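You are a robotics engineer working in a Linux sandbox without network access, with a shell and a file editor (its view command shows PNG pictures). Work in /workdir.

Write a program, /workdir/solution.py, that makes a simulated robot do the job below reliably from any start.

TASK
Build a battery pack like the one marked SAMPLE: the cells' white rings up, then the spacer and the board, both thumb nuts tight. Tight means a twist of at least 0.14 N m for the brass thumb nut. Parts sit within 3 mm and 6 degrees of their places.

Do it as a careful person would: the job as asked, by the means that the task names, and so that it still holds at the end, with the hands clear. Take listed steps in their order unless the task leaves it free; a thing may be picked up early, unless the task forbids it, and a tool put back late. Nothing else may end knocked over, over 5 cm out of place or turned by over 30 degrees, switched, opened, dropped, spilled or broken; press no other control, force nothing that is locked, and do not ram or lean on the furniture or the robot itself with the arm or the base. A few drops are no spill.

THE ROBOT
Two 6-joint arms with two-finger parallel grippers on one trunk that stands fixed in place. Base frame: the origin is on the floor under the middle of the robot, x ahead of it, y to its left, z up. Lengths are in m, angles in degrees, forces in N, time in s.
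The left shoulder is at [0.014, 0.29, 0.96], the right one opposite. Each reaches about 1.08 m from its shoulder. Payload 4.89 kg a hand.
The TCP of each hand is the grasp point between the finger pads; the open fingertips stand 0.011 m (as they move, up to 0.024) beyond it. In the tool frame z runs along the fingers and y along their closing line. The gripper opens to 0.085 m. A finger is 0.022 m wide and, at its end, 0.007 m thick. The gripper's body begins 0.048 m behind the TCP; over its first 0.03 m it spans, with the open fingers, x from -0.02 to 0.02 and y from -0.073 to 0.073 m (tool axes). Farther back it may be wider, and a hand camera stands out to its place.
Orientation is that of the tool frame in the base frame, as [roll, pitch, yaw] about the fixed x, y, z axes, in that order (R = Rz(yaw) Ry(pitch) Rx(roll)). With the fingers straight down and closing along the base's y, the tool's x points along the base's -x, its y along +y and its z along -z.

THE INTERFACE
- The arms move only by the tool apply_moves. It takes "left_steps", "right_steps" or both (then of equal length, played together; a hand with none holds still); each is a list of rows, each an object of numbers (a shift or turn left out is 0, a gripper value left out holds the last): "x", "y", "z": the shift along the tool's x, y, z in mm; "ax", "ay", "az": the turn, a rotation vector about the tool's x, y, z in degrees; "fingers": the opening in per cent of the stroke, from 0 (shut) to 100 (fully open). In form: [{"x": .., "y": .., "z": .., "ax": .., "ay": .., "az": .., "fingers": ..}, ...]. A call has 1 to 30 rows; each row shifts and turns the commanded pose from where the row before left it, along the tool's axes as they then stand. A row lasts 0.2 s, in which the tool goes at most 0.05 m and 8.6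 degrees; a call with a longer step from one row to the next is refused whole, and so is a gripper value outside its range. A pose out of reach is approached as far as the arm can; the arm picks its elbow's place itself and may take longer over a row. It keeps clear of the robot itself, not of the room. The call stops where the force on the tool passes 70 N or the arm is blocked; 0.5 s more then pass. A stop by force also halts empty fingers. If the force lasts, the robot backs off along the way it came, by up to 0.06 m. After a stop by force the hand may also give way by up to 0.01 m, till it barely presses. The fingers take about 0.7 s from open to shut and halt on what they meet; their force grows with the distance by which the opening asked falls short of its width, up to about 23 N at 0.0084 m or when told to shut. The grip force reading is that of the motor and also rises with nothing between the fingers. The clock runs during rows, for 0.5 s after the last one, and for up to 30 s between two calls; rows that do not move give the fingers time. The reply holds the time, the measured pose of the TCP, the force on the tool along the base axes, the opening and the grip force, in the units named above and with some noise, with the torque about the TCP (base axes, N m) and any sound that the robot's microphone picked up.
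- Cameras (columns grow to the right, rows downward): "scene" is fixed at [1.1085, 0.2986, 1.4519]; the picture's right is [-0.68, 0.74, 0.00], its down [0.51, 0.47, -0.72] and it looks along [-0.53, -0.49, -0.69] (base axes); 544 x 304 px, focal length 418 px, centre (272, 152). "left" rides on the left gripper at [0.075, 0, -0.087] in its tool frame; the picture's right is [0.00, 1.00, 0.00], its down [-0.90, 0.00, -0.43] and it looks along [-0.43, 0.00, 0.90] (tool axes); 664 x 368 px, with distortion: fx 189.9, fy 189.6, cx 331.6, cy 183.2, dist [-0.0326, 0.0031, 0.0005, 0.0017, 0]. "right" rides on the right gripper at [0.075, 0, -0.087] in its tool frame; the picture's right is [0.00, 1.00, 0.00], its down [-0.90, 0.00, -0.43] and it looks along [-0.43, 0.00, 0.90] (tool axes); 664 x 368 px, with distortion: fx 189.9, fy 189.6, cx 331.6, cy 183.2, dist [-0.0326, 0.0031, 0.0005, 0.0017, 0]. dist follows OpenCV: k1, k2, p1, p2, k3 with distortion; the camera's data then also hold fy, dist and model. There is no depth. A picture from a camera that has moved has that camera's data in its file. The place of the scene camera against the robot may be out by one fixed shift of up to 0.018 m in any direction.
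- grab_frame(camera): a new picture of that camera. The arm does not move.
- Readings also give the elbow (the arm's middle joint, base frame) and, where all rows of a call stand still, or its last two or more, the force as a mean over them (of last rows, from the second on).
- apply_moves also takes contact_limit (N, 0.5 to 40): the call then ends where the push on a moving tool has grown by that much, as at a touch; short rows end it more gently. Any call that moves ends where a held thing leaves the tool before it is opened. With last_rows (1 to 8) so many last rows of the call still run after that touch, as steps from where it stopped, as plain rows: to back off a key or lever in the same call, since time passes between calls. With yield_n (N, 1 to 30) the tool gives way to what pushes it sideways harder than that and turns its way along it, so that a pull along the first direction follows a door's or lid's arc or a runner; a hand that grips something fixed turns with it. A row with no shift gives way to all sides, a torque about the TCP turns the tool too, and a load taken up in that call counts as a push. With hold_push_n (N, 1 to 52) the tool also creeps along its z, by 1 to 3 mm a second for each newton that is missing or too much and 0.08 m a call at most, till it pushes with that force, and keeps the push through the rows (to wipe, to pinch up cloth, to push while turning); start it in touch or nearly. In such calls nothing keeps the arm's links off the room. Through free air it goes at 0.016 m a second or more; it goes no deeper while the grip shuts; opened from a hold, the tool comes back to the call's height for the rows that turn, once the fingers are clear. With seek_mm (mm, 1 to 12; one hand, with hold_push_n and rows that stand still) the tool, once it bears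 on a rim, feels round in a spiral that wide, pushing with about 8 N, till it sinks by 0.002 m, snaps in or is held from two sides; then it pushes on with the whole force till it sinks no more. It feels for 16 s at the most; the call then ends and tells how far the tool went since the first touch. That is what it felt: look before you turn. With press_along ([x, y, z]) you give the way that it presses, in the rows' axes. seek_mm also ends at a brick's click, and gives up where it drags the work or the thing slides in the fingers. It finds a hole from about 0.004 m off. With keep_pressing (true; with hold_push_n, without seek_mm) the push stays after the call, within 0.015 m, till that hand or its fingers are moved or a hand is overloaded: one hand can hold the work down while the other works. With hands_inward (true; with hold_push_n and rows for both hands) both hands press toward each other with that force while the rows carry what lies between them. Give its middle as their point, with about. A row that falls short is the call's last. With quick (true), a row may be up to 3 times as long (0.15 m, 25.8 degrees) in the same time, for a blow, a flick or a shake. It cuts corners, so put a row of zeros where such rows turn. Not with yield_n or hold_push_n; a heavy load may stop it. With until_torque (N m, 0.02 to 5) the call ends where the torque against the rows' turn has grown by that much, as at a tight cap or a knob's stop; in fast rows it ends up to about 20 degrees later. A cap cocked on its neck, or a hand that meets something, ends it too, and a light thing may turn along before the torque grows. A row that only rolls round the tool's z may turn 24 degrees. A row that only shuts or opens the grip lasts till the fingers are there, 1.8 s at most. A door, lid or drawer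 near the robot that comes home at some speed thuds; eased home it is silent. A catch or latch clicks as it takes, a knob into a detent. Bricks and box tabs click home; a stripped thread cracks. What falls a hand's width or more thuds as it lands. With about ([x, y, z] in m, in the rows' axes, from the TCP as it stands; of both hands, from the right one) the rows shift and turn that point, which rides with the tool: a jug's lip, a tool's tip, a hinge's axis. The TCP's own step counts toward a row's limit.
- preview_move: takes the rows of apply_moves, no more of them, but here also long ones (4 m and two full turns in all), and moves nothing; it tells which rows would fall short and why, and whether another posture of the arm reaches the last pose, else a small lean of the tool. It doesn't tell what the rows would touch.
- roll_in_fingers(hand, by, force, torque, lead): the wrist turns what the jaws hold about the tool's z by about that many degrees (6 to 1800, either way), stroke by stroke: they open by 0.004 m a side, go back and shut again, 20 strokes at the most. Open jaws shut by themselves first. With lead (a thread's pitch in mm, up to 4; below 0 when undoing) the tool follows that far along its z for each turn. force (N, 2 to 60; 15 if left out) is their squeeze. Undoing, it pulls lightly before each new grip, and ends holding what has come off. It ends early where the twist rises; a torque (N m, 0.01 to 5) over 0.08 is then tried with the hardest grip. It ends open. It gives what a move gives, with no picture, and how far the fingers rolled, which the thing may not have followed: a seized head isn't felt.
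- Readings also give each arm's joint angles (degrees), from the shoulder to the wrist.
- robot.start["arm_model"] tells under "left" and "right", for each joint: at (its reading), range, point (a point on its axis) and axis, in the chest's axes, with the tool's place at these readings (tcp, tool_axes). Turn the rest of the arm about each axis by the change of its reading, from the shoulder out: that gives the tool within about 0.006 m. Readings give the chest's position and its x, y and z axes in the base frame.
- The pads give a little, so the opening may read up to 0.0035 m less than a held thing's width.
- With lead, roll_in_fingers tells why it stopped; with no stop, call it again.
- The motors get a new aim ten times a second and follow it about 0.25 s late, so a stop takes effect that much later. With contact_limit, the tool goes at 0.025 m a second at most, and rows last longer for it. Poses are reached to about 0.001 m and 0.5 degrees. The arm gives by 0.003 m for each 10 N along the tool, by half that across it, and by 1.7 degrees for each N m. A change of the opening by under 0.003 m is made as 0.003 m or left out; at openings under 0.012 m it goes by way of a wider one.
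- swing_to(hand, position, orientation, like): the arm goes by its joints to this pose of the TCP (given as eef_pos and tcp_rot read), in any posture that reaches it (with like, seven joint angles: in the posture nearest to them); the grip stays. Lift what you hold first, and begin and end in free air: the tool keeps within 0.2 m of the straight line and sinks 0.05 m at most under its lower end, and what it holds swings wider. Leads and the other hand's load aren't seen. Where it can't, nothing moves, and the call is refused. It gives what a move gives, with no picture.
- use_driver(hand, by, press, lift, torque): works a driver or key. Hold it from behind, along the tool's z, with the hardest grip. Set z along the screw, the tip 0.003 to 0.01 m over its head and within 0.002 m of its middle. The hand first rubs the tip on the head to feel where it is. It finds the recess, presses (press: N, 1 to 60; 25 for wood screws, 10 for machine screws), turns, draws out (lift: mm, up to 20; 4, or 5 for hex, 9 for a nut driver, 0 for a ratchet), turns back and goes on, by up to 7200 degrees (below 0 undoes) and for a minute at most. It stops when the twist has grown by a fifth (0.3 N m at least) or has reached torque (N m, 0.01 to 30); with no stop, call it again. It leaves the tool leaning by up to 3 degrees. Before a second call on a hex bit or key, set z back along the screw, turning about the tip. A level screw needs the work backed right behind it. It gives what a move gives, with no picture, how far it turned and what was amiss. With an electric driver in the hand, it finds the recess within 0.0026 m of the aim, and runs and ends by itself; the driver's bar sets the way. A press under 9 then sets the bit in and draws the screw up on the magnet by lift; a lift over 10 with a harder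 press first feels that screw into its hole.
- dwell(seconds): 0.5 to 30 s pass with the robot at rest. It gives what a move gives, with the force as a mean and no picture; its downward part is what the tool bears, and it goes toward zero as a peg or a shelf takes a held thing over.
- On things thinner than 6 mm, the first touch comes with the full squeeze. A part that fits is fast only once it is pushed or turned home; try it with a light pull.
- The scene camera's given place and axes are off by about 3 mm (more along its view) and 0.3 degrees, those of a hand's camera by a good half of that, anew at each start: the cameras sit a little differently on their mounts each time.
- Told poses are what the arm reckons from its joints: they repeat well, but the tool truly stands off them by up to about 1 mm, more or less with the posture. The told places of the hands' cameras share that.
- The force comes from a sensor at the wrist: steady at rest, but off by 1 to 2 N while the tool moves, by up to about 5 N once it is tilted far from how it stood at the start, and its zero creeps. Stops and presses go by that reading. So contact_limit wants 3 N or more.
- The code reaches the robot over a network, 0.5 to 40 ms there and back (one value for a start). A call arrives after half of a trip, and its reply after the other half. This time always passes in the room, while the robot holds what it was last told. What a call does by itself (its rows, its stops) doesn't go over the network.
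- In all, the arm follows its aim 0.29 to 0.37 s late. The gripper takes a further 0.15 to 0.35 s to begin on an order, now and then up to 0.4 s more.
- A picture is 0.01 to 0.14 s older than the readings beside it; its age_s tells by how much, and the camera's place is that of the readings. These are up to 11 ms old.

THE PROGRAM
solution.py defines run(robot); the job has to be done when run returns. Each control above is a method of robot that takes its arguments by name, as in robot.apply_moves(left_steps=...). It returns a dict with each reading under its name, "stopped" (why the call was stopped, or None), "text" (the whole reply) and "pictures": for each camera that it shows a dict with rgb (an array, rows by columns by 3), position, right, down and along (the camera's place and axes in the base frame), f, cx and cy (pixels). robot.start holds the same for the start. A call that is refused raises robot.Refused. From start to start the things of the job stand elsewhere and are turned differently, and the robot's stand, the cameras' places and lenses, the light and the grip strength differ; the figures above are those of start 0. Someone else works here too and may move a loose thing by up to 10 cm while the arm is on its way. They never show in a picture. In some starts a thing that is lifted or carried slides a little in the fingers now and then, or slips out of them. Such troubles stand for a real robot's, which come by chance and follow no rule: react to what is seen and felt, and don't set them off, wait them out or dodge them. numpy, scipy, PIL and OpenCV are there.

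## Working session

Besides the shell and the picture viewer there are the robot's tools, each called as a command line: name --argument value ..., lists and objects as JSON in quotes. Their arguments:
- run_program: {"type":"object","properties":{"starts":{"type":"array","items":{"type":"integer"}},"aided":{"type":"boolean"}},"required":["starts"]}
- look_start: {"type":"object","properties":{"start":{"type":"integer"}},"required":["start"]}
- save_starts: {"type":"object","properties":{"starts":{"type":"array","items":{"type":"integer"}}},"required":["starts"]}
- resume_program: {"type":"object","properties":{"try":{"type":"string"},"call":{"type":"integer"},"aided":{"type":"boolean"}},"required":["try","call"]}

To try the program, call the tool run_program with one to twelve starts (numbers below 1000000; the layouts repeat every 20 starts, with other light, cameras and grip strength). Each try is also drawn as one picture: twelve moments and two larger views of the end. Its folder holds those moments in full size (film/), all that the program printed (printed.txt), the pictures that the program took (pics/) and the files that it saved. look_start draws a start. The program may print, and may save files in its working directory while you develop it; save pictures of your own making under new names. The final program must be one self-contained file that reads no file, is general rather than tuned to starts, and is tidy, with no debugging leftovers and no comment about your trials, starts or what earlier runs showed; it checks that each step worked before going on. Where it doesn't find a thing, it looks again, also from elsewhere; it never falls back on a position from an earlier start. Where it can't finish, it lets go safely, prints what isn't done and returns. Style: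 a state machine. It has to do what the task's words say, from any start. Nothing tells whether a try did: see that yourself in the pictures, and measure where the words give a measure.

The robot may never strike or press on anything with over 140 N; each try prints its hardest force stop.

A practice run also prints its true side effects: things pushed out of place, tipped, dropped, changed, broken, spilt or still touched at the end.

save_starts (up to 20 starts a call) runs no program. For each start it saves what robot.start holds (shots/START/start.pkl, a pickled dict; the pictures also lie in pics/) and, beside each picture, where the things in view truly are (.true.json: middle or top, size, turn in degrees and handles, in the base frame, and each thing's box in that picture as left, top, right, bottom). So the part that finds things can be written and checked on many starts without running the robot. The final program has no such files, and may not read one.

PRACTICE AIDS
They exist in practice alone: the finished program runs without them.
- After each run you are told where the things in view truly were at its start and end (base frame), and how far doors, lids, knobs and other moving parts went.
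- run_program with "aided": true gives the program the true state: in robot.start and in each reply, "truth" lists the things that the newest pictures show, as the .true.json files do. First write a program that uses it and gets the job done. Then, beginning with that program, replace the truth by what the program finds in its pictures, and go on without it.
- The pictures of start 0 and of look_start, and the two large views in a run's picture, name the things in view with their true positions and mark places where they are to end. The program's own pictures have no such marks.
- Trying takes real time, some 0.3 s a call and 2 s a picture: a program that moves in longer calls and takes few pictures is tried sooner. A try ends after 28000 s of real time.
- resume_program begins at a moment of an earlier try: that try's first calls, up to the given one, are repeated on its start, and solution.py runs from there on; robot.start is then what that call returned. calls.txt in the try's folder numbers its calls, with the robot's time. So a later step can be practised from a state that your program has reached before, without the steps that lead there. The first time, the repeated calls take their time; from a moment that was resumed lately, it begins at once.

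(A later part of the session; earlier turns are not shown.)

run_program --starts '[0,1,2,3,4,5,9,10,13,17]' --aided true

```text
start 0: the program ran to its end; ended at 92 s after 70 calls; force stops 0; side effects: none; picture: runs/008_start0/film.png
truly, at the start (base frame, m): pack base middle [0.861, -0.157, 0.788], turned -21.0 degrees; pack cell middle [0.709, 0.138, 0.761], turned 88.0 degrees; pack cell middle [0.707, 0.088, 0.761], turned 88.0 degrees; pack cell middle [0.706, 0.038, 0.761], turned 88.0 degrees; pack cell middle [0.704, -0.012, 0.761], turned 88.0 degrees; cell spacer middle [0.652, -0.358, 0.769], turned 73.0 degrees; protection board middle [0.728, -0.314, 0.762], turned -92.0 degrees; brass thumb nut middle [0.701, -0.063, 0.754], turned 43.0 degrees; brass thumb nut middle [0.654, -0.168, 0.754], turned -63.0 degrees; sample battery pack middle [0.817, 0.073, 0.79], turned -92.0 degrees; pack work board middle [0.735, -0.125, 0.749], turned -92.0 degrees
truly, at the end (base frame, m): pack base middle [0.861, -0.157, 0.788], turned -21.0 degrees; pack cell middle [0.709, 0.138, 0.761], turned 88.0 degrees; pack cell middle [0.707, 0.088, 0.761], turned 88.0 degrees; pack cell middle [0.706, 0.038, 0.761], turned 88.0 degrees; pack cell middle [0.704, -0.012, 0.761], turned 88.0 degrees; cell spacer middle [0.652, -0.358, 0.769], turned 73.0 degrees; protection board middle [0.728, -0.314, 0.762], turned -92.0 degrees; brass thumb nut middle [0.701, -0.063, 0.754], turned 43.0 degrees; brass thumb nut middle [0.654, -0.168, 0.754], turned -63.0 degrees; sample battery pack middle [0.817, 0.073, 0.79], turned -92.0 degrees; pack work board middle [0.735, -0.125, 0.749], turned -92.0 degrees

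start 1: the program ran to its end; ended at 92 s after 70 calls; force stops 0; side effects: none; picture: runs/008_start1/film.png
truly, at the start (base frame, m): pack base middle [0.802, -0.023, 0.787], turned -126.0 degrees; pack cell middle [0.619, 0.249, 0.761], turned 91.0 degrees; pack cell middle [0.62, 0.199, 0.761], turned 91.0 degrees; pack cell middle [0.621, 0.149, 0.761], turned 91.0 degrees; pack cell middle [0.622, 0.099, 0.761], turned 91.0 degrees; cell spacer middle [0.721, -0.254, 0.759], turned -95.0 degrees; protection board middle [0.664, -0.201, 0.762], turned -89.0 degrees; brass thumb nut middle [0.623, 0.032, 0.754], turned 138.0 degrees; brass thumb nut middle [0.512, 0.178, 0.746], turned 116.0 degrees; sample battery pack middle [0.73, 0.19, 0.79], turned -89.0 degrees; pack work board middle [0.66, -0.011, 0.749], turned -89.0 degrees
truly, at the end (base frame, m): pack base middle [0.802, -0.023, 0.787], turned -126.0 degrees; pack cell middle [0.619, 0.249, 0.761], turned 91.0 degrees; pack cell middle [0.62, 0.199, 0.761], turned 91.0 degrees; pack cell middle [0.621, 0.149, 0.761], turned 91.0 degrees; pack cell middle [0.622, 0.099, 0.761], turned 91.0 degrees; cell spacer middle [0.721, -0.254, 0.759], turned -95.0 degrees; protection board middle [0.664, -0.201, 0.762], turned -89.0 degrees; brass thumb nut middle [0.623, 0.032, 0.754], turned 138.0 degrees; brass thumb nut middle [0.512, 0.178, 0.746], turned 116.0 degrees; sample battery pack middle [0.73, 0.19, 0.79], turned -89.0 degrees; pack work board middle [0.66, -0.011, 0.749], turned -89.0 degrees

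start 2: the program ran to its end; ended at 89 s after 70 calls; force stops 0; side effects: none; picture: runs/008_start2/film.png
truly, at the start (base frame, m): pack base middle [0.783, -0.09, 0.79], turned 79.0 degrees; pack cell middle [0.668, 0.184, 0.761], turned 93.0 degrees; pack cell middle [0.671, 0.134, 0.761], turned 93.0 degrees; pack cell middle [0.673, 0.084, 0.761], turned 93.0 degrees; pack cell middle [0.675, 0.034, 0.761], turned 93.0 degrees; cell spacer middle [0.66, -0.268, 0.769], turned -87.0 degrees; protection board middle [0.725, -0.265, 0.762], turned -87.0 degrees; brass thumb nut middle [0.606, -0.008, 0.754], turned 124.0 degrees; brass thumb nut middle [0.616, -0.334, 0.754], turned 129.0 degrees; sample battery pack middle [0.781, 0.128, 0.79], turned -87.0 degrees; pack work board middle [0.716, -0.076, 0.749], turned -87.0 degrees
truly, at the end (base frame, m): pack base middle [0.783, -0.09, 0.79], turned 79.0 degrees; pack cell middle [0.668, 0.184, 0.761], turned 93.0 degrees; pack cell middle [0.671, 0.134, 0.761], turned 93.0 degrees; pack cell middle [0.673, 0.084, 0.761], turned 93.0 degrees; pack cell middle [0.675, 0.034, 0.761], turned 93.0 degrees; cell spacer middle [0.66, -0.268, 0.769], turned -87.0 degrees; protection board middle [0.725, -0.265, 0.762], turned -87.0 degrees; brass thumb nut middle [0.606, -0.008, 0.754], turned 124.0 degrees; brass thumb nut middle [0.616, -0.334, 0.754], turned 129.0 degrees; sample battery pack middle [0.781, 0.128, 0.79], turned -87.0 degrees; pack work board middle [0.716, -0.076, 0.749], turned -87.0 degrees

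start 3: the program ran to its end; ended at 82 s after 62 calls; force stops 0; side effects: none; picture: runs/008_start3/film.png
truly, at the start (base frame, m): pack base middle [0.879, -0.016, 0.788], turned 123.0 degrees; pack cell middle [0.718, 0.243, 0.761], turned 90.0 degrees; pack cell middle [0.718, 0.193, 0.761], turned 90.0 degrees; pack cell middle [0.718, 0.143, 0.761], turned 90.0 degrees; pack cell middle [0.718, 0.093, 0.761], turned 90.0 degrees; cell spacer middle [0.681, -0.238, 0.768], turned 75.0 degrees; protection board middle [0.753, -0.208, 0.762], turned -90.0 degrees; brass thumb nut middle [0.68, 0.317, 0.746], turned 34.0 degrees; brass thumb nut middle [0.617, 0.118, 0.746], turned 109.0 degrees; sample battery pack middle [0.828, 0.182, 0.79], turned -90.0 degrees; pack work board middle [0.753, -0.018, 0.749], turned -90.0 degrees
truly, at the end (base frame, m): pack base middle [0.879, -0.016, 0.788], turned 123.0 degrees; pack cell middle [0.718, 0.243, 0.761], turned 90.0 degrees; pack cell middle [0.718, 0.193, 0.761], turned 90.0 degrees; pack cell middle [0.718, 0.143, 0.761], turned 90.0 degrees; pack cell middle [0.718, 0.093, 0.761], turned 90.0 degrees; cell spacer middle [0.681, -0.238, 0.768], turned 75.0 degrees; protection board middle [0.753, -0.208, 0.762], turned -90.0 degrees; brass thumb nut middle [0.68, 0.317, 0.746], turned 34.0 degrees; brass thumb nut middle [0.617, 0.118, 0.746], turned 109.0 degrees; sample battery pack middle [0.828, 0.182, 0.79], turned -90.0 degrees; pack work board middle [0.753, -0.018, 0.749], turned -90.0 degrees
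no reach base

start 4: the program ran to its end; ended at 89 s after 70 calls; force stops 0; side effects: none; picture: runs/008_start4/film.png
truly, at the start (base frame, m): pack base middle [0.782, -0.002, 0.788], turned 102.0 degrees; pack cell middle [0.618, 0.293, 0.761], turned 90.0 degrees; pack cell middle [0.618, 0.243, 0.761], turned 90.0 degrees; pack cell middle [0.618, 0.193, 0.761], turned 90.0 degrees; pack cell middle [0.618, 0.143, 0.761], turned 90.0 degrees; cell spacer middle [0.617, -0.009, 0.759], turned 33.0 degrees; protection board middle [0.653, -0.158, 0.762], turned -90.0 degrees; brass thumb nut middle [0.732, 0.122, 0.754], turned 153.0 degrees; brass thumb nut middle [0.511, 0.008, 0.746], turned 128.0 degrees; sample battery pack middle [0.728, 0.232, 0.79], turned -90.0 degrees; blue work t-shirt middle [0.901, -0.477, 0.784], its own corners (two of the hem, then the upper outer ends) [[0.892, -0.383, 0.743], [0.92, -0.488, 0.742], [0.771, -0.396, 0.752], [0.96, -0.408, 0.741]], the middle of its top edge [0.868, -0.587, 0.745], 12% lying open; pack work board middle [0.653, 0.032, 0.749], turned -90.0 degrees
truly, at the end (base frame, m): pack base middle [0.782, -0.002, 0.788], turned 102.0 degrees; pack cell middle [0.618, 0.293, 0.761], turned 90.0 degrees; pack cell middle [0.618, 0.243, 0.761], turned 90.0 degrees; pack cell middle [0.618, 0.193, 0.761], turned 90.0 degrees; pack cell middle [0.618, 0.143, 0.761], turned 90.0 degrees; cell spacer middle [0.617, -0.009, 0.759], turned 33.0 degrees; protection board middle [0.653, -0.158, 0.762], turned -90.0 degrees; brass thumb nut middle [0.732, 0.122, 0.754], turned 153.0 degrees; brass thumb nut middle [0.511, 0.008, 0.746], turned 128.0 degrees; sample battery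 pack middle [0.728, 0.232, 0.79], turned -90.0 degrees; pack work board middle [0.653, 0.032, 0.749], turned -90.0 degrees

start 5: the program ran to its end; ended at 84 s after 70 calls; force stops 0; side effects: none; picture: runs/008_start5/film.png
truly, at the start (base frame, m): pack base middle [0.592, -0.009, 0.79], turned 12.0 degrees; pack cell middle [0.568, 0.243, 0.761], turned 90.0 degrees; pack cell middle [0.568, 0.193, 0.761], turned 90.0 degrees; pack cell middle [0.568, 0.143, 0.761], turned 90.0 degrees; pack cell middle [0.568, 0.093, 0.761], turned 90.0 degrees; cell spacer middle [0.689, -0.237, 0.759], turned 128.0 degrees; protection board middle [0.603, -0.208, 0.762], turned -90.0 degrees; brass thumb nut middle [0.567, 0.325, 0.746], turned 113.0 degrees; brass thumb nut middle [0.458, -0.094, 0.746], turned -46.0 degrees; sample battery pack middle [0.678, 0.182, 0.79], turned -90.0 degrees; pack work board middle [0.603, -0.018, 0.749], turned -90.0 degrees
truly, at the end (base frame, m): pack base middle [0.592, -0.009, 0.79], turned 12.0 degrees; pack cell middle [0.568, 0.243, 0.761], turned 90.0 degrees; pack cell middle [0.568, 0.193, 0.761], turned 90.0 degrees; pack cell middle [0.568, 0.143, 0.761], turned 90.0 degrees; pack cell middle [0.568, 0.093, 0.761], turned 90.0 degrees; cell spacer middle [0.689, -0.237, 0.759], turned 128.0 degrees; protection board middle [0.603, -0.208, 0.762], turned -90.0 degrees; brass thumb nut middle [0.567, 0.325, 0.746], turned 113.0 degrees; brass thumb nut middle [0.458, -0.094, 0.746], turned -46.0 degrees; sample battery pack middle [0.678, 0.182, 0.79], turned -90.0 degrees; pack work board middle [0.603, -0.018, 0.749], turned -90.0 degrees; blue work t-shirt middle [0.851, -0.527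, 0.784], its own corners (two of the hem, then the upper outer ends) [[0.842, -0.433, 0.743], [0.87, -0.538, 0.742], [0.721, -0.446, 0.752], [0.91, -0.458, 0.741]], the middle of its top edge [0.818, -0.637, 0.745], 12% lying open

start 9: the program ran to its end; ended at 89 s after 70 calls; force stops 0; side effects: none; picture: runs/008_start9/film.png
truly, at the start (base frame, m): pack base middle [0.716, -0.064, 0.79], turned -110.0 degrees; pack cell middle [0.675, 0.191, 0.761], turned 88.0 degrees; pack cell middle [0.674, 0.141, 0.761], turned 88.0 degrees; pack cell middle [0.673, 0.091, 0.761], turned 88.0 degrees; pack cell middle [0.671, 0.041, 0.761], turned 88.0 degrees; cell spacer middle [0.632, -0.259, 0.769], turned -92.0 degrees; protection board middle [0.697, -0.261, 0.762], turned -92.0 degrees; brass thumb nut middle [0.576, 0.06, 0.75], turned -94.0 degrees; brass thumb nut middle [0.588, -0.321, 0.754], turned 121.0 degrees; sample battery pack middle [0.784, 0.126, 0.79], turned -92.0 degrees; pack work board middle [0.703, -0.071, 0.749], turned -92.0 degrees
truly, at the end (base frame, m): pack base middle [0.716, -0.064, 0.79], turned -110.0 degrees; pack cell middle [0.675, 0.191, 0.761], turned 88.0 degrees; pack cell middle [0.674, 0.141, 0.761], turned 88.0 degrees; pack cell middle [0.673, 0.091, 0.761], turned 88.0 degrees; pack cell middle [0.671, 0.041, 0.761], turned 88.0 degrees; cell spacer middle [0.632, -0.259, 0.769], turned -92.0 degrees; protection board middle [0.697, -0.261, 0.762], turned -92.0 degrees; brass thumb nut middle [0.576, 0.06, 0.75], turned -94.0 degrees; brass thumb nut middle [0.588, -0.321, 0.754], turned 121.0 degrees; sample battery pack middle [0.784, 0.126, 0.79], turned -92.0 degrees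; pack work board middle [0.703, -0.071, 0.749], turned -92.0 degrees

start 10: the program ran to its end; ended at 87 s after 70 calls; force stops 0; side effects: none; picture: runs/008_start10/film.png
truly, at the start (base frame, m): pack base middle [0.732, 0.068, 0.789], turned -5.0 degrees; pack cell middle [0.618, 0.343, 0.761], turned 90.0 degrees; pack cell middle [0.618, 0.293, 0.761], turned 90.0 degrees; pack cell middle [0.618, 0.243, 0.761], turned 90.0 degrees; pack cell middle [0.618, 0.193, 0.761], turned 90.0 degrees; cell spacer middle [0.756, -0.109, 0.759], turned -23.0 degrees; protection board middle [0.653, -0.108, 0.762], turned -90.0 degrees; brass thumb nut middle [0.567, 0.149, 0.754], turned -72.0 degrees; brass thumb nut middle [0.524, -0.058, 0.748], turned 92.0 degrees; sample battery pack middle [0.728, 0.282, 0.79], turned -90.0 degrees; pack work board middle [0.653, 0.082, 0.749], turned -90.0 degrees; blue work t-shirt middle [0.901, -0.427, 0.784], its own corners (two of the hem, then the upper outer ends) [[0.892, -0.333, 0.743], [0.92, -0.438, 0.742], [0.771, -0.346, 0.752], [0.96, -0.358, 0.741]], the middle of its top edge [0.868, -0.537, 0.745], 12% lying open
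truly, at the end (base frame, m): pack base middle [0.732, 0.068, 0.789], turned -5.0 degrees; pack cell middle [0.618, 0.343, 0.761], turned 90.0 degrees; pack cell middle [0.618, 0.293, 0.761], turned 90.0 degrees; pack cell middle [0.618, 0.243, 0.761], turned 90.0 degrees; pack cell middle [0.618, 0.193, 0.761], turned 90.0 degrees; cell spacer middle [0.756, -0.109, 0.759], turned -23.0 degrees; protection board middle [0.653, -0.108, 0.762], turned -90.0 degrees; brass thumb nut middle [0.567, 0.149, 0.754], turned -72.0 degrees; brass thumb nut middle [0.524, -0.058, 0.748], turned 92.0 degrees; sample battery pack middle [0.728, 0.282, 0.79], turned -90.0 degrees; pack work board middle [0.653, 0.082, 0.749], turned -90.0 degrees

start 13: the program ran to its end; ended at 90 s after 70 calls; force stops 0; side effects: none; picture: runs/008_start13/film.png
truly, at the start (base frame, m): pack base middle [0.706, 0.059, 0.788], turned 137.0 degrees; pack cell middle [0.54, 0.328, 0.761], turned 92.0 degrees; pack cell middle [0.542, 0.278, 0.761], turned 92.0 degrees; pack cell middle [0.544, 0.228, 0.761], turned 92.0 degrees; pack cell middle [0.545, 0.178, 0.761], turned 92.0 degrees; cell spacer middle [0.53, -0.069, 0.764], turned 106.0 degrees; protection board middle [0.588, -0.122, 0.762], turned -88.0 degrees; brass thumb nut middle [0.564, 0.141, 0.754], turned -110.0 degrees; brass thumb nut middle [0.593, 0.075, 0.754], turned -11.0 degrees; sample battery pack middle [0.652, 0.27, 0.79], turned -88.0 degrees; pack work board middle [0.583, 0.068, 0.749], turned -88.0 degrees
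truly, at the end (base frame, m): pack base middle [0.706, 0.059, 0.788], turned 137.0 degrees; pack cell middle [0.54, 0.328, 0.761], turned 92.0 degrees; pack cell middle [0.542, 0.278, 0.761], turned 92.0 degrees; pack cell middle [0.544, 0.228, 0.761], turned 92.0 degrees; pack cell middle [0.545, 0.178, 0.761], turned 92.0 degrees; cell spacer middle [0.53, -0.069, 0.764], turned 106.0 degrees; protection board middle [0.588, -0.122, 0.762], turned -88.0 degrees; brass thumb nut middle [0.564, 0.141, 0.754], turned -110.0 degrees; brass thumb nut middle [0.593, 0.075, 0.754], turned -11.0 degrees; sample battery pack middle [0.652, 0.27, 0.79], turned -88.0 degrees; pack work board middle [0.583, 0.068, 0.749], turned -88.0 degrees; blue work t-shirt middle [0.851, -0.427, 0.784], its own corners (two of the hem, then the upper outer ends) [[0.842, -0.333, 0.743], [0.87, -0.438, 0.742], [0.721, -0.346, 0.752], [0.91, -0.358, 0.741]], the middle of its top edge [0.818, -0.537, 0.745], 12% lying open

start 17: the program ran to its end; ended at 87 s after 70 calls; force stops 0; side effects: none; picture: runs/008_start17/film.png
truly, at the start (base frame, m): pack base middle [0.834, -0.134, 0.789], turned -13.0 degrees; pack cell middle [0.713, 0.132, 0.761], turned 90.0 degrees; pack cell middle [0.714, 0.082, 0.761], turned 90.0 degrees; pack cell middle [0.714, 0.032, 0.761], turned 90.0 degrees; pack cell middle [0.714, -0.018, 0.761], turned 90.0 degrees; cell spacer middle [0.856, -0.248, 0.759], turned 14.0 degrees; protection board middle [0.752, -0.319, 0.762], turned -90.0 degrees; brass thumb nut middle [0.642, 0.031, 0.754], turned 124.0 degrees; brass thumb nut middle [0.651, -0.221, 0.754], turned 171.0 degrees; sample battery pack middle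 [0.824, 0.072, 0.79], turned -90.0 degrees; pack work board middle [0.751, -0.129, 0.749], turned -90.0 degrees
truly, at the end (base frame, m): pack base middle [0.834, -0.134, 0.789], turned -13.0 degrees; pack cell middle [0.713, 0.132, 0.761], turned 90.0 degrees; pack cell middle [0.714, 0.082, 0.761], turned 90.0 degrees; pack cell middle [0.714, 0.032, 0.761], turned 90.0 degrees; pack cell middle [0.714, -0.018, 0.761], turned 90.0 degrees; cell spacer middle [0.856, -0.248, 0.759], turned 14.0 degrees; protection board middle [0.752, -0.319, 0.762], turned -90.0 degrees; brass thumb nut middle [0.642, 0.031, 0.754], turned 124.0 degrees; brass thumb nut middle [0.651, -0.221, 0.754], turned 171.0 degrees; sample battery pack middle [0.824, 0.072, 0.79], turned -90.0 degrees; pack work board middle [0.751, -0.129, 0.749], turned -90.0 degrees
```

```bash
cd /workdir; ls runs; for d in $(ls -d runs/* | tail -10); do echo $d; cat $d/printed.txt; done
```

```text
002_start14
003_start14
004_start14
005_start9
006_start14
007_start14
008_start0
008_start1
008_start10
008_start13
008_start17
008_start2
008_start3
008_start4
008_start5
008_start9
runs/008_start0
runs/008_start1
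runs/008_start10
runs/008_start13
runs/008_start17
runs/008_start2
runs/008_start3
no reach base
runs/008_start4
runs/008_start5
runs/008_start9
```

```bash
cd /workdir; ls; ls src dev runs | head -100; wc -l src/*; cat src/a_head.py src/b_shapes.py src/c_parts.py
```

```text
__pycache__
dev
pics
runs
shots
solution.py
src
start0
truthtab.py
v
dev:
ba.py
build.sh
camchk.py
col.py
geo.py
lib.py
mini.py
mont.py
o2.py
ortho.py
shapefit.py
t_bench.py
t_collect.py
t_fine.py

runs:
002_start14
003_start14
004_start14
005_start9
006_start14
007_start14
008_start0
008_start1
008_start10
008_start13
008_start17
008_start2
008_start3
008_start4
008_start5
008_start9

src:
a_head.py
b_shapes.py
c_parts.py
d_vision.py
e_arm.py
   81 src/a_head.py
  120 src/b_shapes.py
   48 src/c_parts.py
  222 src/d_vision.py
  159 src/e_arm.py
  630 total
"""Build the battery pack: four cells, spacer, protection board and two thumb nuts."""
import itertools

import cv2
import numpy as np
from scipy.spatial.transform import Rotation

MM = 0.001
EX, EY, EZ = np.eye(3)


# ---------------------------------------------------------------- poses (4 x 4 matrices)

def unit(v):
    return v / np.maximum(np.linalg.norm(v, axis=-1, keepdims=True), 1e-12)


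def pose(at=(0, 0, 0), axes=np.eye(3)):
    m = np.eye(4)
    m[:3, :3], m[:3, 3] = axes, at
    return m


def shift(x=0.0, y=0.0, z=0.0):
    return pose((x, y, z))


def turn(axis, degrees):
    return pose(axes=Rotation.from_rotvec(unit(np.asarray(axis, float)) * degrees, degrees=True).as_matrix())


def twist(v):
    """The pose of a shift (m) and a rotation vector (rad)."""
    return pose(v[:3], Rotation.from_rotvec(v[3:]).as_matrix())


def untwist(m):
    return np.r_[m[:3, 3], Rotation.from_matrix(m[:3, :3]).as_rotvec()]


def inv(m):
    return pose(-m[:3, :3].T @ m[:3, 3], m[:3, :3].T)


def carry(m, points):
    return np.asarray(points) @ m[:3, :3].T + m[:3, 3]


def frame(at, z, x):
    """The pose with this z axis whose x axis lies nearest to x."""
    z = unit(np.asarray(z, float))
    y = unit(np.cross(z, x))
    return pose(at, np.column_stack([np.cross(y, z), y, z]))


def flat(at, yaw):
    return pose(at) @ turn(EZ, yaw)


def yaw_of(m):
    return np.degrees(np.arctan2(m[1, 0], m[0, 0]))


def angle(a, b):
    return np.degrees(np.arccos(np.clip(unit(a) @ unit(b), -1, 1)))


def tilt_of(m):
    return angle(m[:3, 2], EZ)


def apart(a, b):
    """Distance (m) and angle (degrees) between two poses."""
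    v = untwist(inv(a) @ b)
    return np.linalg.norm(v[:3]), np.degrees(np.linalg.norm(v[3:]))


def wrap(degrees, period=360):
    return (degrees + period / 2) % period - period / 2


# ---------------------------------------------------------------- shapes

class Prism:
    """An upright box or cylinder in a part's frame, given in mm; tint is the colour that sets it off."""

    def __init__(self, x, y, half, z0, z1, tint=None, corner=0.0, bores=()):
        self.at = np.array([x, y]) * MM
        self.round = np.isscalar(half)
        self.half = np.ones(2) * half * MM
        self.z = np.array([z0, z1]) * MM
        self.tint, self.corner, self.bores = tint, corner * MM, bores

    def span(self, eye, rays):
        """Where the rays enter and leave the prism; they miss it where they leave before they enter."""
        rays = np.where(np.abs(rays) < 1e-9, 1e-9, rays)
        low = np.r_[self.at - self.half, self.z[0]]
        high = np.r_[self.at + self.half, self.z[1]]
        a, b = (low - eye) / rays, (high - eye) / rays
        enter, leave = np.minimum(a, b).max(-1), np.maximum(a, b).min(-1)
        if self.round:
            off, run = eye[:2] - self.at, rays[..., :2]
            square = (run ** 2).sum(-1)
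            middle = -(run @ off) / square
            chord = middle ** 2 - (off @ off - self.half[0] ** 2) / square
            root = np.sign(chord) * np.sqrt(np.abs(chord))
            enter, leave = np.maximum(enter, middle - root), np.minimum(leave, middle + root)
        return enter, leave

    def first_hit(self, eye, rays):
        enter, leave = self.span(eye, rays)
        start = enter
        for bore in self.bores:
            a, b = bore.span(eye, rays)
            start = np.where((a <= enter + 1e-6) & (b > enter), b + 1e-6, start)
        return np.where((start < leave) & (leave > 0), start, np.inf)

    def outline(self, pitch):
        """Points and outward normals around the cross-section."""
        if self.round:
            a = np.linspace(0, 2 * np.pi, max(16, int(2 * np.pi * self.half[0] / pitch)), endpoint=False)
            normals = np.column_stack([np.cos(a), np.sin(a)])
            return self.at + normals * self.half[0], normals
        points, normals = [], []
        for n in np.array([[1., 0], [-1, 0], [0, 1], [0, -1]]):
            side = np.abs(n[::-1])
            reach = side @ self.half - self.corner - 1.5 * MM
            s = np.linspace(-reach, reach, max(3, int(2 * reach / pitch)))
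            points.append(self.at + n * self.half + np.outer(s, side))
            normals.append(np.tile(n, (len(s), 1)))
        return np.vstack(points), np.vstack(normals)

    def edges(self, eye, pitch, heights=None):
        """Points, tangents and outward directions of the edges that may bound the prism, seen from eye."""
        xy, n = self.outline(pitch)
        found = [(np.c_[xy, np.full(len(xy), z)], np.c_[-n[:, 1], n[:, 0], 0 * n[:, 0]], np.c_[n, 0 * n[:, 0]])
                 for z in (self.z if heights is None else heights)]
        off = eye[:2] - self.at
        if heights is None and self.round and np.linalg.norm(off) > 1.5 * self.half[0]:
            zs = np.arange(self.z[0] + 1.5 * MM, self.z[1] - 1.4 * MM, pitch)
            for side in (1, -1):
                a = np.arctan2(off[1], off[0]) + side * np.arccos(self.half[0] / np.linalg.norm(off))
                out = np.array([np.cos(a), np.sin(a), 0])
                found.append((np.r_[self.at, 0] + out * self.half[0] + np.outer(zs, EZ),
                              np.tile(EZ, (len(zs), 1)), np.tile(out, (len(zs), 1))))
        return [np.vstack(column) for column in zip(*found)]


class Shape:
    """Solid prisms, and marks: flat patches on them that the camera can tell."""

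    def __init__(self, solids, marks=(), pitch=2.0):
        self.solids, self.marks, self.pitch = solids, marks, pitch * MM

    def first_hit(self, eye, rays):
        return np.min([solid.first_hit(eye, rays) for solid in self.solids], axis=0)

    def contour(self, eye, pixel):
        """The outline and the marks' borders seen from eye: points, outward directions and tints."""
        found = []
        for prism in self.solids:
            if prism.tint is None:
                continue
            for source in [prism] + [bore for bore in prism.bores if bore.tint]:
                points, tangents, _ = source.edges(eye, self.pitch, None if source is prism else prism.z)
                rays = points - eye
                across = unit(np.cross(rays, tangents))
                step = across * np.linalg.norm(rays, axis=1, keepdims=True) * pixel
                free = [np.isinf(self.first_hit(eye, rays + step * k)) for k in (0.1, 2, -0.1, -2)]
                ahead, behind = free[0] & free[1] & ~free[2], free[2] & free[3] & ~free[0]
                keep = ahead | behind
                found.append((points[keep], np.where(ahead[:, None], across, -across)[keep], source.tint))
        for mark in self.marks:
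            points, tangents, out = mark.edges(eye, self.pitch * 0.7, mark.z[1:])
            rays = points - eye
            across = unit(np.cross(rays, tangents))
            facing = (across * out).sum(1)
            across *= np.sign(facing)[:, None]
            near = 1 - 1.5 * MM / np.linalg.norm(rays, axis=1)
            keep = np.abs(facing) > 0.3
            for k in (-1.2 * MM, 0, 1.2 * MM):
                keep &= self.first_hit(eye, rays + out * k * (mark.z[0] == mark.z[1])) > near
            found.append((points[keep], across[keep], mark.tint))
        return (np.vstack([f[0] for f in found]), np.vstack([f[1] for f in found]),
                np.concatenate([[TINT_NAMES.index(f[2])] * len(f[0]) for f in found]).astype(int))


# Mixes of red, green and blue that are higher on a surface than around it.
TINTS = {
    "dark": (-0.33, -0.33, -0.33),
    "bright": (0.33, 0.33, 0.33),
    "blue": (-1.0, 0.0, 0.75),
    "green": (-0.8, 0.9, -0.35),
    "tinned": (0.9, 0.0, 0.1),
    "gold": (1.0, 0.0, -0.2),
    "brass": (0.6, 0.25, -0.85),
    "orange": (0.9, -0.2, -0.7),
    "slate": (-1.5, 0.0, 1.5),
}
TINT_NAMES = list(TINTS)

# The parts, in mm. Long parts lie along their x axis; z is up when they sit in the pack.
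CUPS = (-36, -12, 12, 36)
STUDS = (-62, 62)
PLATE_TOP, CUP_TOP, POST_TOP, CELL_TOP, BOARD_TOP, STUD_TOP = 6, 18, 48, 71, 73, 84

BASE = Shape(
    [Prism(0, 0, (74, 30), 2.2, PLATE_TOP, "dark", corner=5)]
    + [Prism(x, 0, 12.2, PLATE_TOP, CUP_TOP, "dark", bores=[Prism(x, 0, 9.8, PLATE_TOP, 20)]) for x in CUPS]
    + [Prism(x, 0, 5.6, PLATE_TOP, POST_TOP, "dark") for x in STUDS]
    + [Prism(x, 0, 2.5, POST_TOP, STUD_TOP) for x in STUDS],
    [Prism(x, 0, 4.6, 7, 7, "bright") for x in CUPS])
SPACER = Shape(
    [Prism(0, 0, (72, 15), 0, 8, "blue", corner=1, bores=[Prism(x, 0, 10, -1, 9, "blue") for x in CUPS])]
    + [Prism(x, 0, 7.2, 8, 23, "blue") for x in STUDS],
    [Prism(x, 0, 2.9, 23, 23, "dark") for x in STUDS])
BOARD = Shape(
    [Prism(0, 0, (72, 15), 0.7, 2, "green"), Prism(0, 0, (7, 16), 2, 8)],
    [Prism(x, 0, 7.1, 2, 2, "gold") for x in STUDS] + [Prism(x, 0, 2.7, 2, 2, "dark") for x in STUDS]
    + [Prism(x, 0, (4.6, 6.6), 2, 2, "tinned", corner=0.5) for x in (-36, 36)])
CLAMPED_BOARD = Shape(BOARD.solids + [Prism(x, 0, 11.5, 2, 14) for x in STUDS], BOARD.marks[-2:])
NUT = Shape([Prism(0, 0, 10.6, -3, 6, "brass"), Prism(0, 0, 6, -6, -3, "brass")],
            [Prism(0, 0, 2.6, 6, 6, "dark"), Prism(0, 0, 2.6, -6, -6, "dark")], pitch=1.0)
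CELL = Shape([Prism(0, 0, 9.2, -32.5, 24.5, "orange"), Prism(0, 0, 9.2, 24.5, 32.5)],
             [Prism(0, 0, 9.2, 23.5, 24.5, "orange")], pitch=1.5)
PACK = Shape([Prism(0, 0, (76, 32), 0, 8), Prism(0, 0, (76, 18), 8, 87)])

# The work board: x points away from the robot, z = 0 is its top.
BENCH_HALF, BENCH_THICK = (120, 300), 8
BENCH = Shape([Prism(0, 0, BENCH_HALF, -BENCH_THICK, 0, "slate", corner=12)], pitch=6.0)
BENCH_LABEL = Prism(-104, -238, (9, 43), -1, 0.5)
BENCH_RESTS = Shape([Prism(x, y, (10, 3.5), 0, 10) for x in (-70, 0) for y in (-226, -154)]
                    + [Prism(-35, y, (20, 12), 0, 6) for y in (110, 160, 210, 260)])


def fingertip(opening):
    """How far the fingertips stand beyond the TCP."""
    return np.interp(opening, (0.018, 0.03, 0.045, 0.06, 0.075, 0.085), (24.3, 23.6, 22.0, 19.3, 15.0, 11.0)) * MM


def hand_shape(opening):
    """What the hand hides from its camera, in the tool frame."""
    half, tip = opening / MM / 2, fingertip(opening) / MM
    inner = min(half, 11)
    return Shape([Prism(0, side * (half + 5.5), (11.5, 6), tip - 40, tip + 0.5) for side in (1, -1)]
                 + [Prism(0, side * (inner + 75) / 2, (20, (75 - inner) / 2), -80, tip - 35) for side in (1, -1)]
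                 + [Prism(0, 0, (22, 45), -80, -46)])
```

```bash
cd /workdir; cat src/d_vision.py
```

```text
# ---------------------------------------------------------------- pictures and model fitting

class View:
    """One picture, with the pose of the tool and the opening (None for a fixed camera) at that time."""

    def __init__(self, camera, picture, opening):
        self.camera, self.opening = camera, opening
        self.raw = picture["rgb"].astype(np.float32)
        self.tool = camera.told_pose(picture) @ inv(camera.told_mount)
        self.rgb = self.raw * camera.balance
        self.rgb /= max(np.percentile(self.rgb[:240:4, ::4].mean(2), 80), 20.0)
        self.smooth = cv2.GaussianBlur(self.rgb, (0, 0), 0.6)

    @property
    def eye(self):
        return self.tool @ self.camera.mount

    def project(self, points):
        return self.camera.project(carry(inv(self.eye), points))

    def sees(self, points, margin=3):
        """Which points lie in the picture and are not behind the hand."""
        local = carry(inv(self.eye), points)
        uv = self.camera.project(local)
        rows, columns = self.raw.shape[:2]
        inside = ((local[..., 2] > 0.02) & (np.abs(local[..., :2]).max(-1) < 2.3 * local[..., 2])
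                  & (uv > margin).all(-1) & (uv < (columns - 1 - margin, rows - 1 - margin)).all(-1))
        if self.opening is None:
            return inside
        lens = self.camera.mount[:3, 3]
        return inside & (hand_shape(self.opening).first_hit(lens, carry(inv(self.tool), points) - lens) > 1)

    def colours(self, uv):
        grid = np.asarray(uv, np.float32)
        grid = grid if grid.ndim == 3 else grid[:, None]
        return cv2.remap(self.smooth, grid[..., 0], grid[..., 1], cv2.INTER_CUBIC,
                         borderMode=cv2.BORDER_REPLICATE).reshape(np.shape(uv)[:-1] + (3,))


class Camera:
    """A hand camera: its lens, its white balance and its place on the tool."""

    def __init__(self, picture, tool):
        self.focal = np.array([picture["f"], picture.get("fy", picture["f"])])
        self.centre = np.array([picture["cx"], picture["cy"]])
        self.distortion = np.array(picture.get("dist", np.zeros(5)), float)
        self.told_mount = inv(tool) @ self.told_pose(picture)
        self.mount = self.told_mount.copy()
        lit = picture["rgb"].reshape(-1, 3).astype(np.float32)
        lit = lit[lit.mean(1) > max(np.percentile(lit.mean(1), 40), 1)]
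        self.balance = 1 / np.median(lit / lit.mean(1, keepdims=True), axis=0)

    @staticmethod
    def told_pose(picture):
        axes = np.column_stack([picture["right"], picture["down"], picture["along"]])
        return pose(picture["position"], Rotation.from_matrix(axes).as_matrix())

    def project(self, local):
        depth = np.maximum(local[..., 2], 1e-3)
        x, y = local[..., 0] / depth, local[..., 1] / depth
        k1, k2, p1, p2, k3 = self.distortion
        r = x * x + y * y
        gain = 1 + r * (k1 + r * (k2 + r * k3))
        bent = np.stack([x * gain + 2 * p1 * x * y + p2 * (r + 2 * x * x),
                         y * gain + p1 * (r + 2 * y * y) + 2 * p2 * x * y], -1)
        return bent * self.focal + self.centre


def find_edges(view, shape, where, reach, cover=()):
    """Search the picture across the shape's contour, up to reach pixels either way.

    Gives the contour's points in view, their pixels on the picture's edges, the normals, the tints and
    which of them were found. cover lists (shape, pose) of things that may stand in the way."""
    eye = view.eye[:3, 3]
    points, out, tints = shape.contour(carry(inv(where), eye), 1 / view.camera.focal[0])
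    world, outward = carry(where, points), out @ where[:3, :3].T
    margin = outward * np.linalg.norm(world - eye, axis=1, keepdims=True) * 2 / view.camera.focal[0]
    keep = view.sees(world + margin) & view.sees(world - margin)
    for other, place in cover:
        local = carry(inv(place), eye)
        for side in (margin, -margin):
            keep &= other.first_hit(local, carry(inv(place), world + side) - local) > 1
    points, world, outward, tints = points[keep], world[keep], outward[keep], tints[keep]
    if len(points) == 0:
        return points, np.zeros((0, 2)), np.zeros((0, 2)), tints, np.zeros(0, bool)
    uv = view.project(world)
    tangent = unit(view.project(world + unit(np.cross(world - eye, outward)) * 0.2 * MM) - uv)
    normal = np.column_stack([-tangent[:, 1], tangent[:, 0]])
    normal *= np.sign(((view.project(world + outward * 0.2 * MM) - uv) * normal).sum(1))[:, None]
    steps = np.arange(-reach - 1.5, reach + 1.51, 0.5)
    line = uv[:, None] + steps[None, :, None] * normal[:, None]
    colours = sum(view.colours(line + tangent[:, None] * k) for k in (-1, 0, 1)) / 3
    profile = (colours * np.array(list(TINTS.values()))[tints][:, None]).sum(2)
    fall = profile[:, :-4] - profile[:, 4:]
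    steps = steps[2:-2]
    peak = (fall[:, 1:-1] >= fall[:, :-2]) & (fall[:, 1:-1] > fall[:, 2:])
    best = np.argmax(peak * fall[:, 1:-1] * np.exp(-0.3 * (steps[1:-1] / reach) ** 2), axis=1) + 1
    row = np.arange(len(best))
    a, b, c = fall[row, best - 1], fall[row, best], fall[row, best + 1]
    found = peak[row, best - 1] & (b > 0.05)
    offset = steps[best] + 0.25 * (a - c) / np.minimum(a - 2 * b + c, -1e-9) * found
    return points, uv + normal * offset[:, None], normal, tints, found


class Fit:
    """A fitted pose, with the share of the contour that the pictures bear out and its count of points."""

    def __init__(self, where, share, count):
        self.pose, self.share, self.count = where, share, count


def fit(shape, views, guess, slack, reaches=(6, 4, 3, 2, 1.5), cover=(), mount_slack=None, prior=None):
    """Fit the shape's pose to the views.

    slack: how far the pose may stand from prior (or guess), as three mm and three degrees in the shape's axes.
    With mount_slack (mm, degrees) the camera's place on the tool is fitted as well."""
    prior = guess if prior is None else prior
    camera = views[0].camera
    sigma = np.r_[np.array(slack[:3]) * MM, np.radians(slack[3:]), np.full(len(TINTS), 0.25)]
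    state = np.r_[untwist(inv(prior) @ guess), np.zeros(len(TINTS))]
    if mount_slack:
        sigma = np.r_[sigma, np.full(3, mount_slack[0] * MM), np.full(3, np.radians(mount_slack[1]))]
        state = np.r_[state, untwist(inv(camera.told_mount) @ camera.mount)]

    def misses(x, edges):
        where = prior @ twist(x[:6])
        if mount_slack:
            camera.mount = camera.told_mount @ twist(x[-6:])
        return np.concatenate([((view.project(carry(where, points)) - uv) * normal).sum(1) + x[6:][tints]
                               for view, (points, uv, normal, tints, _) in zip(views, edges)])

    for reach in reaches:
        edges = [find_edges(view, shape, prior @ twist(state[:6]), reach, cover) for view in views]
        found = np.concatenate([e[4] for e in edges])
        if found.sum() < 8:
            return Fit(guess, 0.0, 0)
        miss = misses(state, edges)
        slopes = np.column_stack([(misses(state + step, edges) - miss) / 1e-5 for step in np.eye(len(state)) * 1e-5])
        change = np.zeros(len(state))
        for scale in np.geomspace(reach, max(0.25 * reach, 0.35), 6):
            weight = found / (1 + ((miss + slopes @ change) / scale) ** 2) ** 2 / (0.25 * reach + 0.6) ** 2
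            normal = (slopes.T * weight) @ slopes + np.diag(sigma ** -2)
            change = -np.linalg.solve(normal, (slopes.T * weight) @ miss + state / sigma ** 2)
        state = state + change
        miss = misses(state, edges)
    good = found & (np.abs(miss) < 0.8)
    return Fit(prior @ twist(state[:6]), good.mean(), int(good.sum()))


# ---------------------------------------------------------------- finding things

def paints(rgb):
    """Which pixels have the colour of which thing."""
    light = rgb.mean(-1)
    r, g, b = np.moveaxis(rgb / (3 * np.maximum(light, 0.02)[..., None]), -1, 0)
    lit = light > 0.16
    neutral = (light > 0.45) & (np.abs(g - 0.333) < 0.02)
    return {
        "bench": neutral & (b - r > 0.032) & (b - r < 0.12),
        "table": neutral & (np.abs(b - r) <= 0.032),
        "base": (light < 0.36) & (np.ptp(rgb, axis=-1) < 0.14),
        "spacer": lit & (b > 0.43) & (r < 0.26) & (g < 0.38),
        "board": lit & (g > 0.39) & (g - r > 0.08) & (g - b > 0.06),
        "cell": lit & (r > 0.44) & (r - g > 0.75 * (g - b)) & (r - g > 0.13),
        "nut": lit & (g - b > 0.04) & (r >= g) & (r - g <= 0.75 * (g - b)),
    }


class Plan:
    """A view laid out on a level plane: masks of the paints over a grid in the plane's own x and y."""

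    def __init__(self, view, plane, half, cell, cover=()):
        self.plane = plane
        xs, ys = (np.arange(-h, h + cell / 2, cell) for h in half)
        self.grid = np.stack(np.meshgrid(xs, ys, [0.0], indexing="ij"), -1)[:, :, 0]
        self.cell, self.points = cell, carry(plane, self.grid)
        self.seen = view.sees(self.points)
        for shape, where in cover:
            eye = carry(inv(where), view.eye[:3, 3])
            self.seen &= np.isinf(shape.first_hit(eye, carry(inv(where), self.points) - eye))
        colours = view.colours(np.clip(view.project(self.points), -5, 5000))
        self.masks = {name: mask & self.seen for name, mask in paints(colours).items()}

    def patches(self, paint, half, least, yaws=range(0, 180, 10), most=8):
        """Poses of the best-matching patches of that paint and half size (mm), the best first."""
        mask = self.masks[paint].astype(np.float32)
        rim = 8
        size = int((np.hypot(*half) + 2 * rim) * MM / self.cell)
        x, y = np.mgrid[-size:size + 1, -size:size + 1] * self.cell / MM
        scores = []
        for yaw in np.radians(yaws):
            out = np.maximum(np.abs(x * np.cos(yaw) + y * np.sin(yaw)) - half[0],
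                             np.abs(y * np.cos(yaw) - x * np.sin(yaw)) - half[1])
            inner, border = out <= 0, (out > 2) & (out <= 2 + rim)
            kernel = (inner / inner.sum() - border / border.sum()).astype(np.float32)
            scores.append(cv2.filter2D(mask, -1, kernel, borderType=cv2.BORDER_CONSTANT))
        best, which = np.max(scores, axis=0), np.argmax(scores, axis=0)
        found = []
        while len(found) < most and best.max() > least:
            peak = np.unravel_index(best.argmax(), best.shape)
            place = flat(self.grid[peak], yaws[which[peak]])
            found.append(self.plane @ place)
            best[(np.abs(carry(inv(place), self.grid)[..., :2]) < np.array(half) * 1.7 * MM).all(-1)] = 0
        return found


def find_bench(views, around, heights):
    """The work board's pose: its height is that at which the views agree on its outline."""
    best = (0.0, None)
    for height in heights:
        plans = [Plan(view, shift(*around, height), (0.4, 0.6), 6 * MM) for view in views]
        bench, table = (sum(plan.masks[name].astype(int) for plan in plans) for name in ("bench", "table"))
        agreement = (bench * (bench - 1)).sum() / ((bench * (bench - 1 + 2 * table)).sum() + 500)
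        if agreement > best[0]:
            plans[0].masks["bench"] = bench > table
            best = (agreement, plans[0])
    if best[1] is None:
        return None
    found = best[1].patches("bench", BENCH_HALF, 0.3, yaws=range(-45, 46, 3), most=1)
    return found[0] if found else None
```

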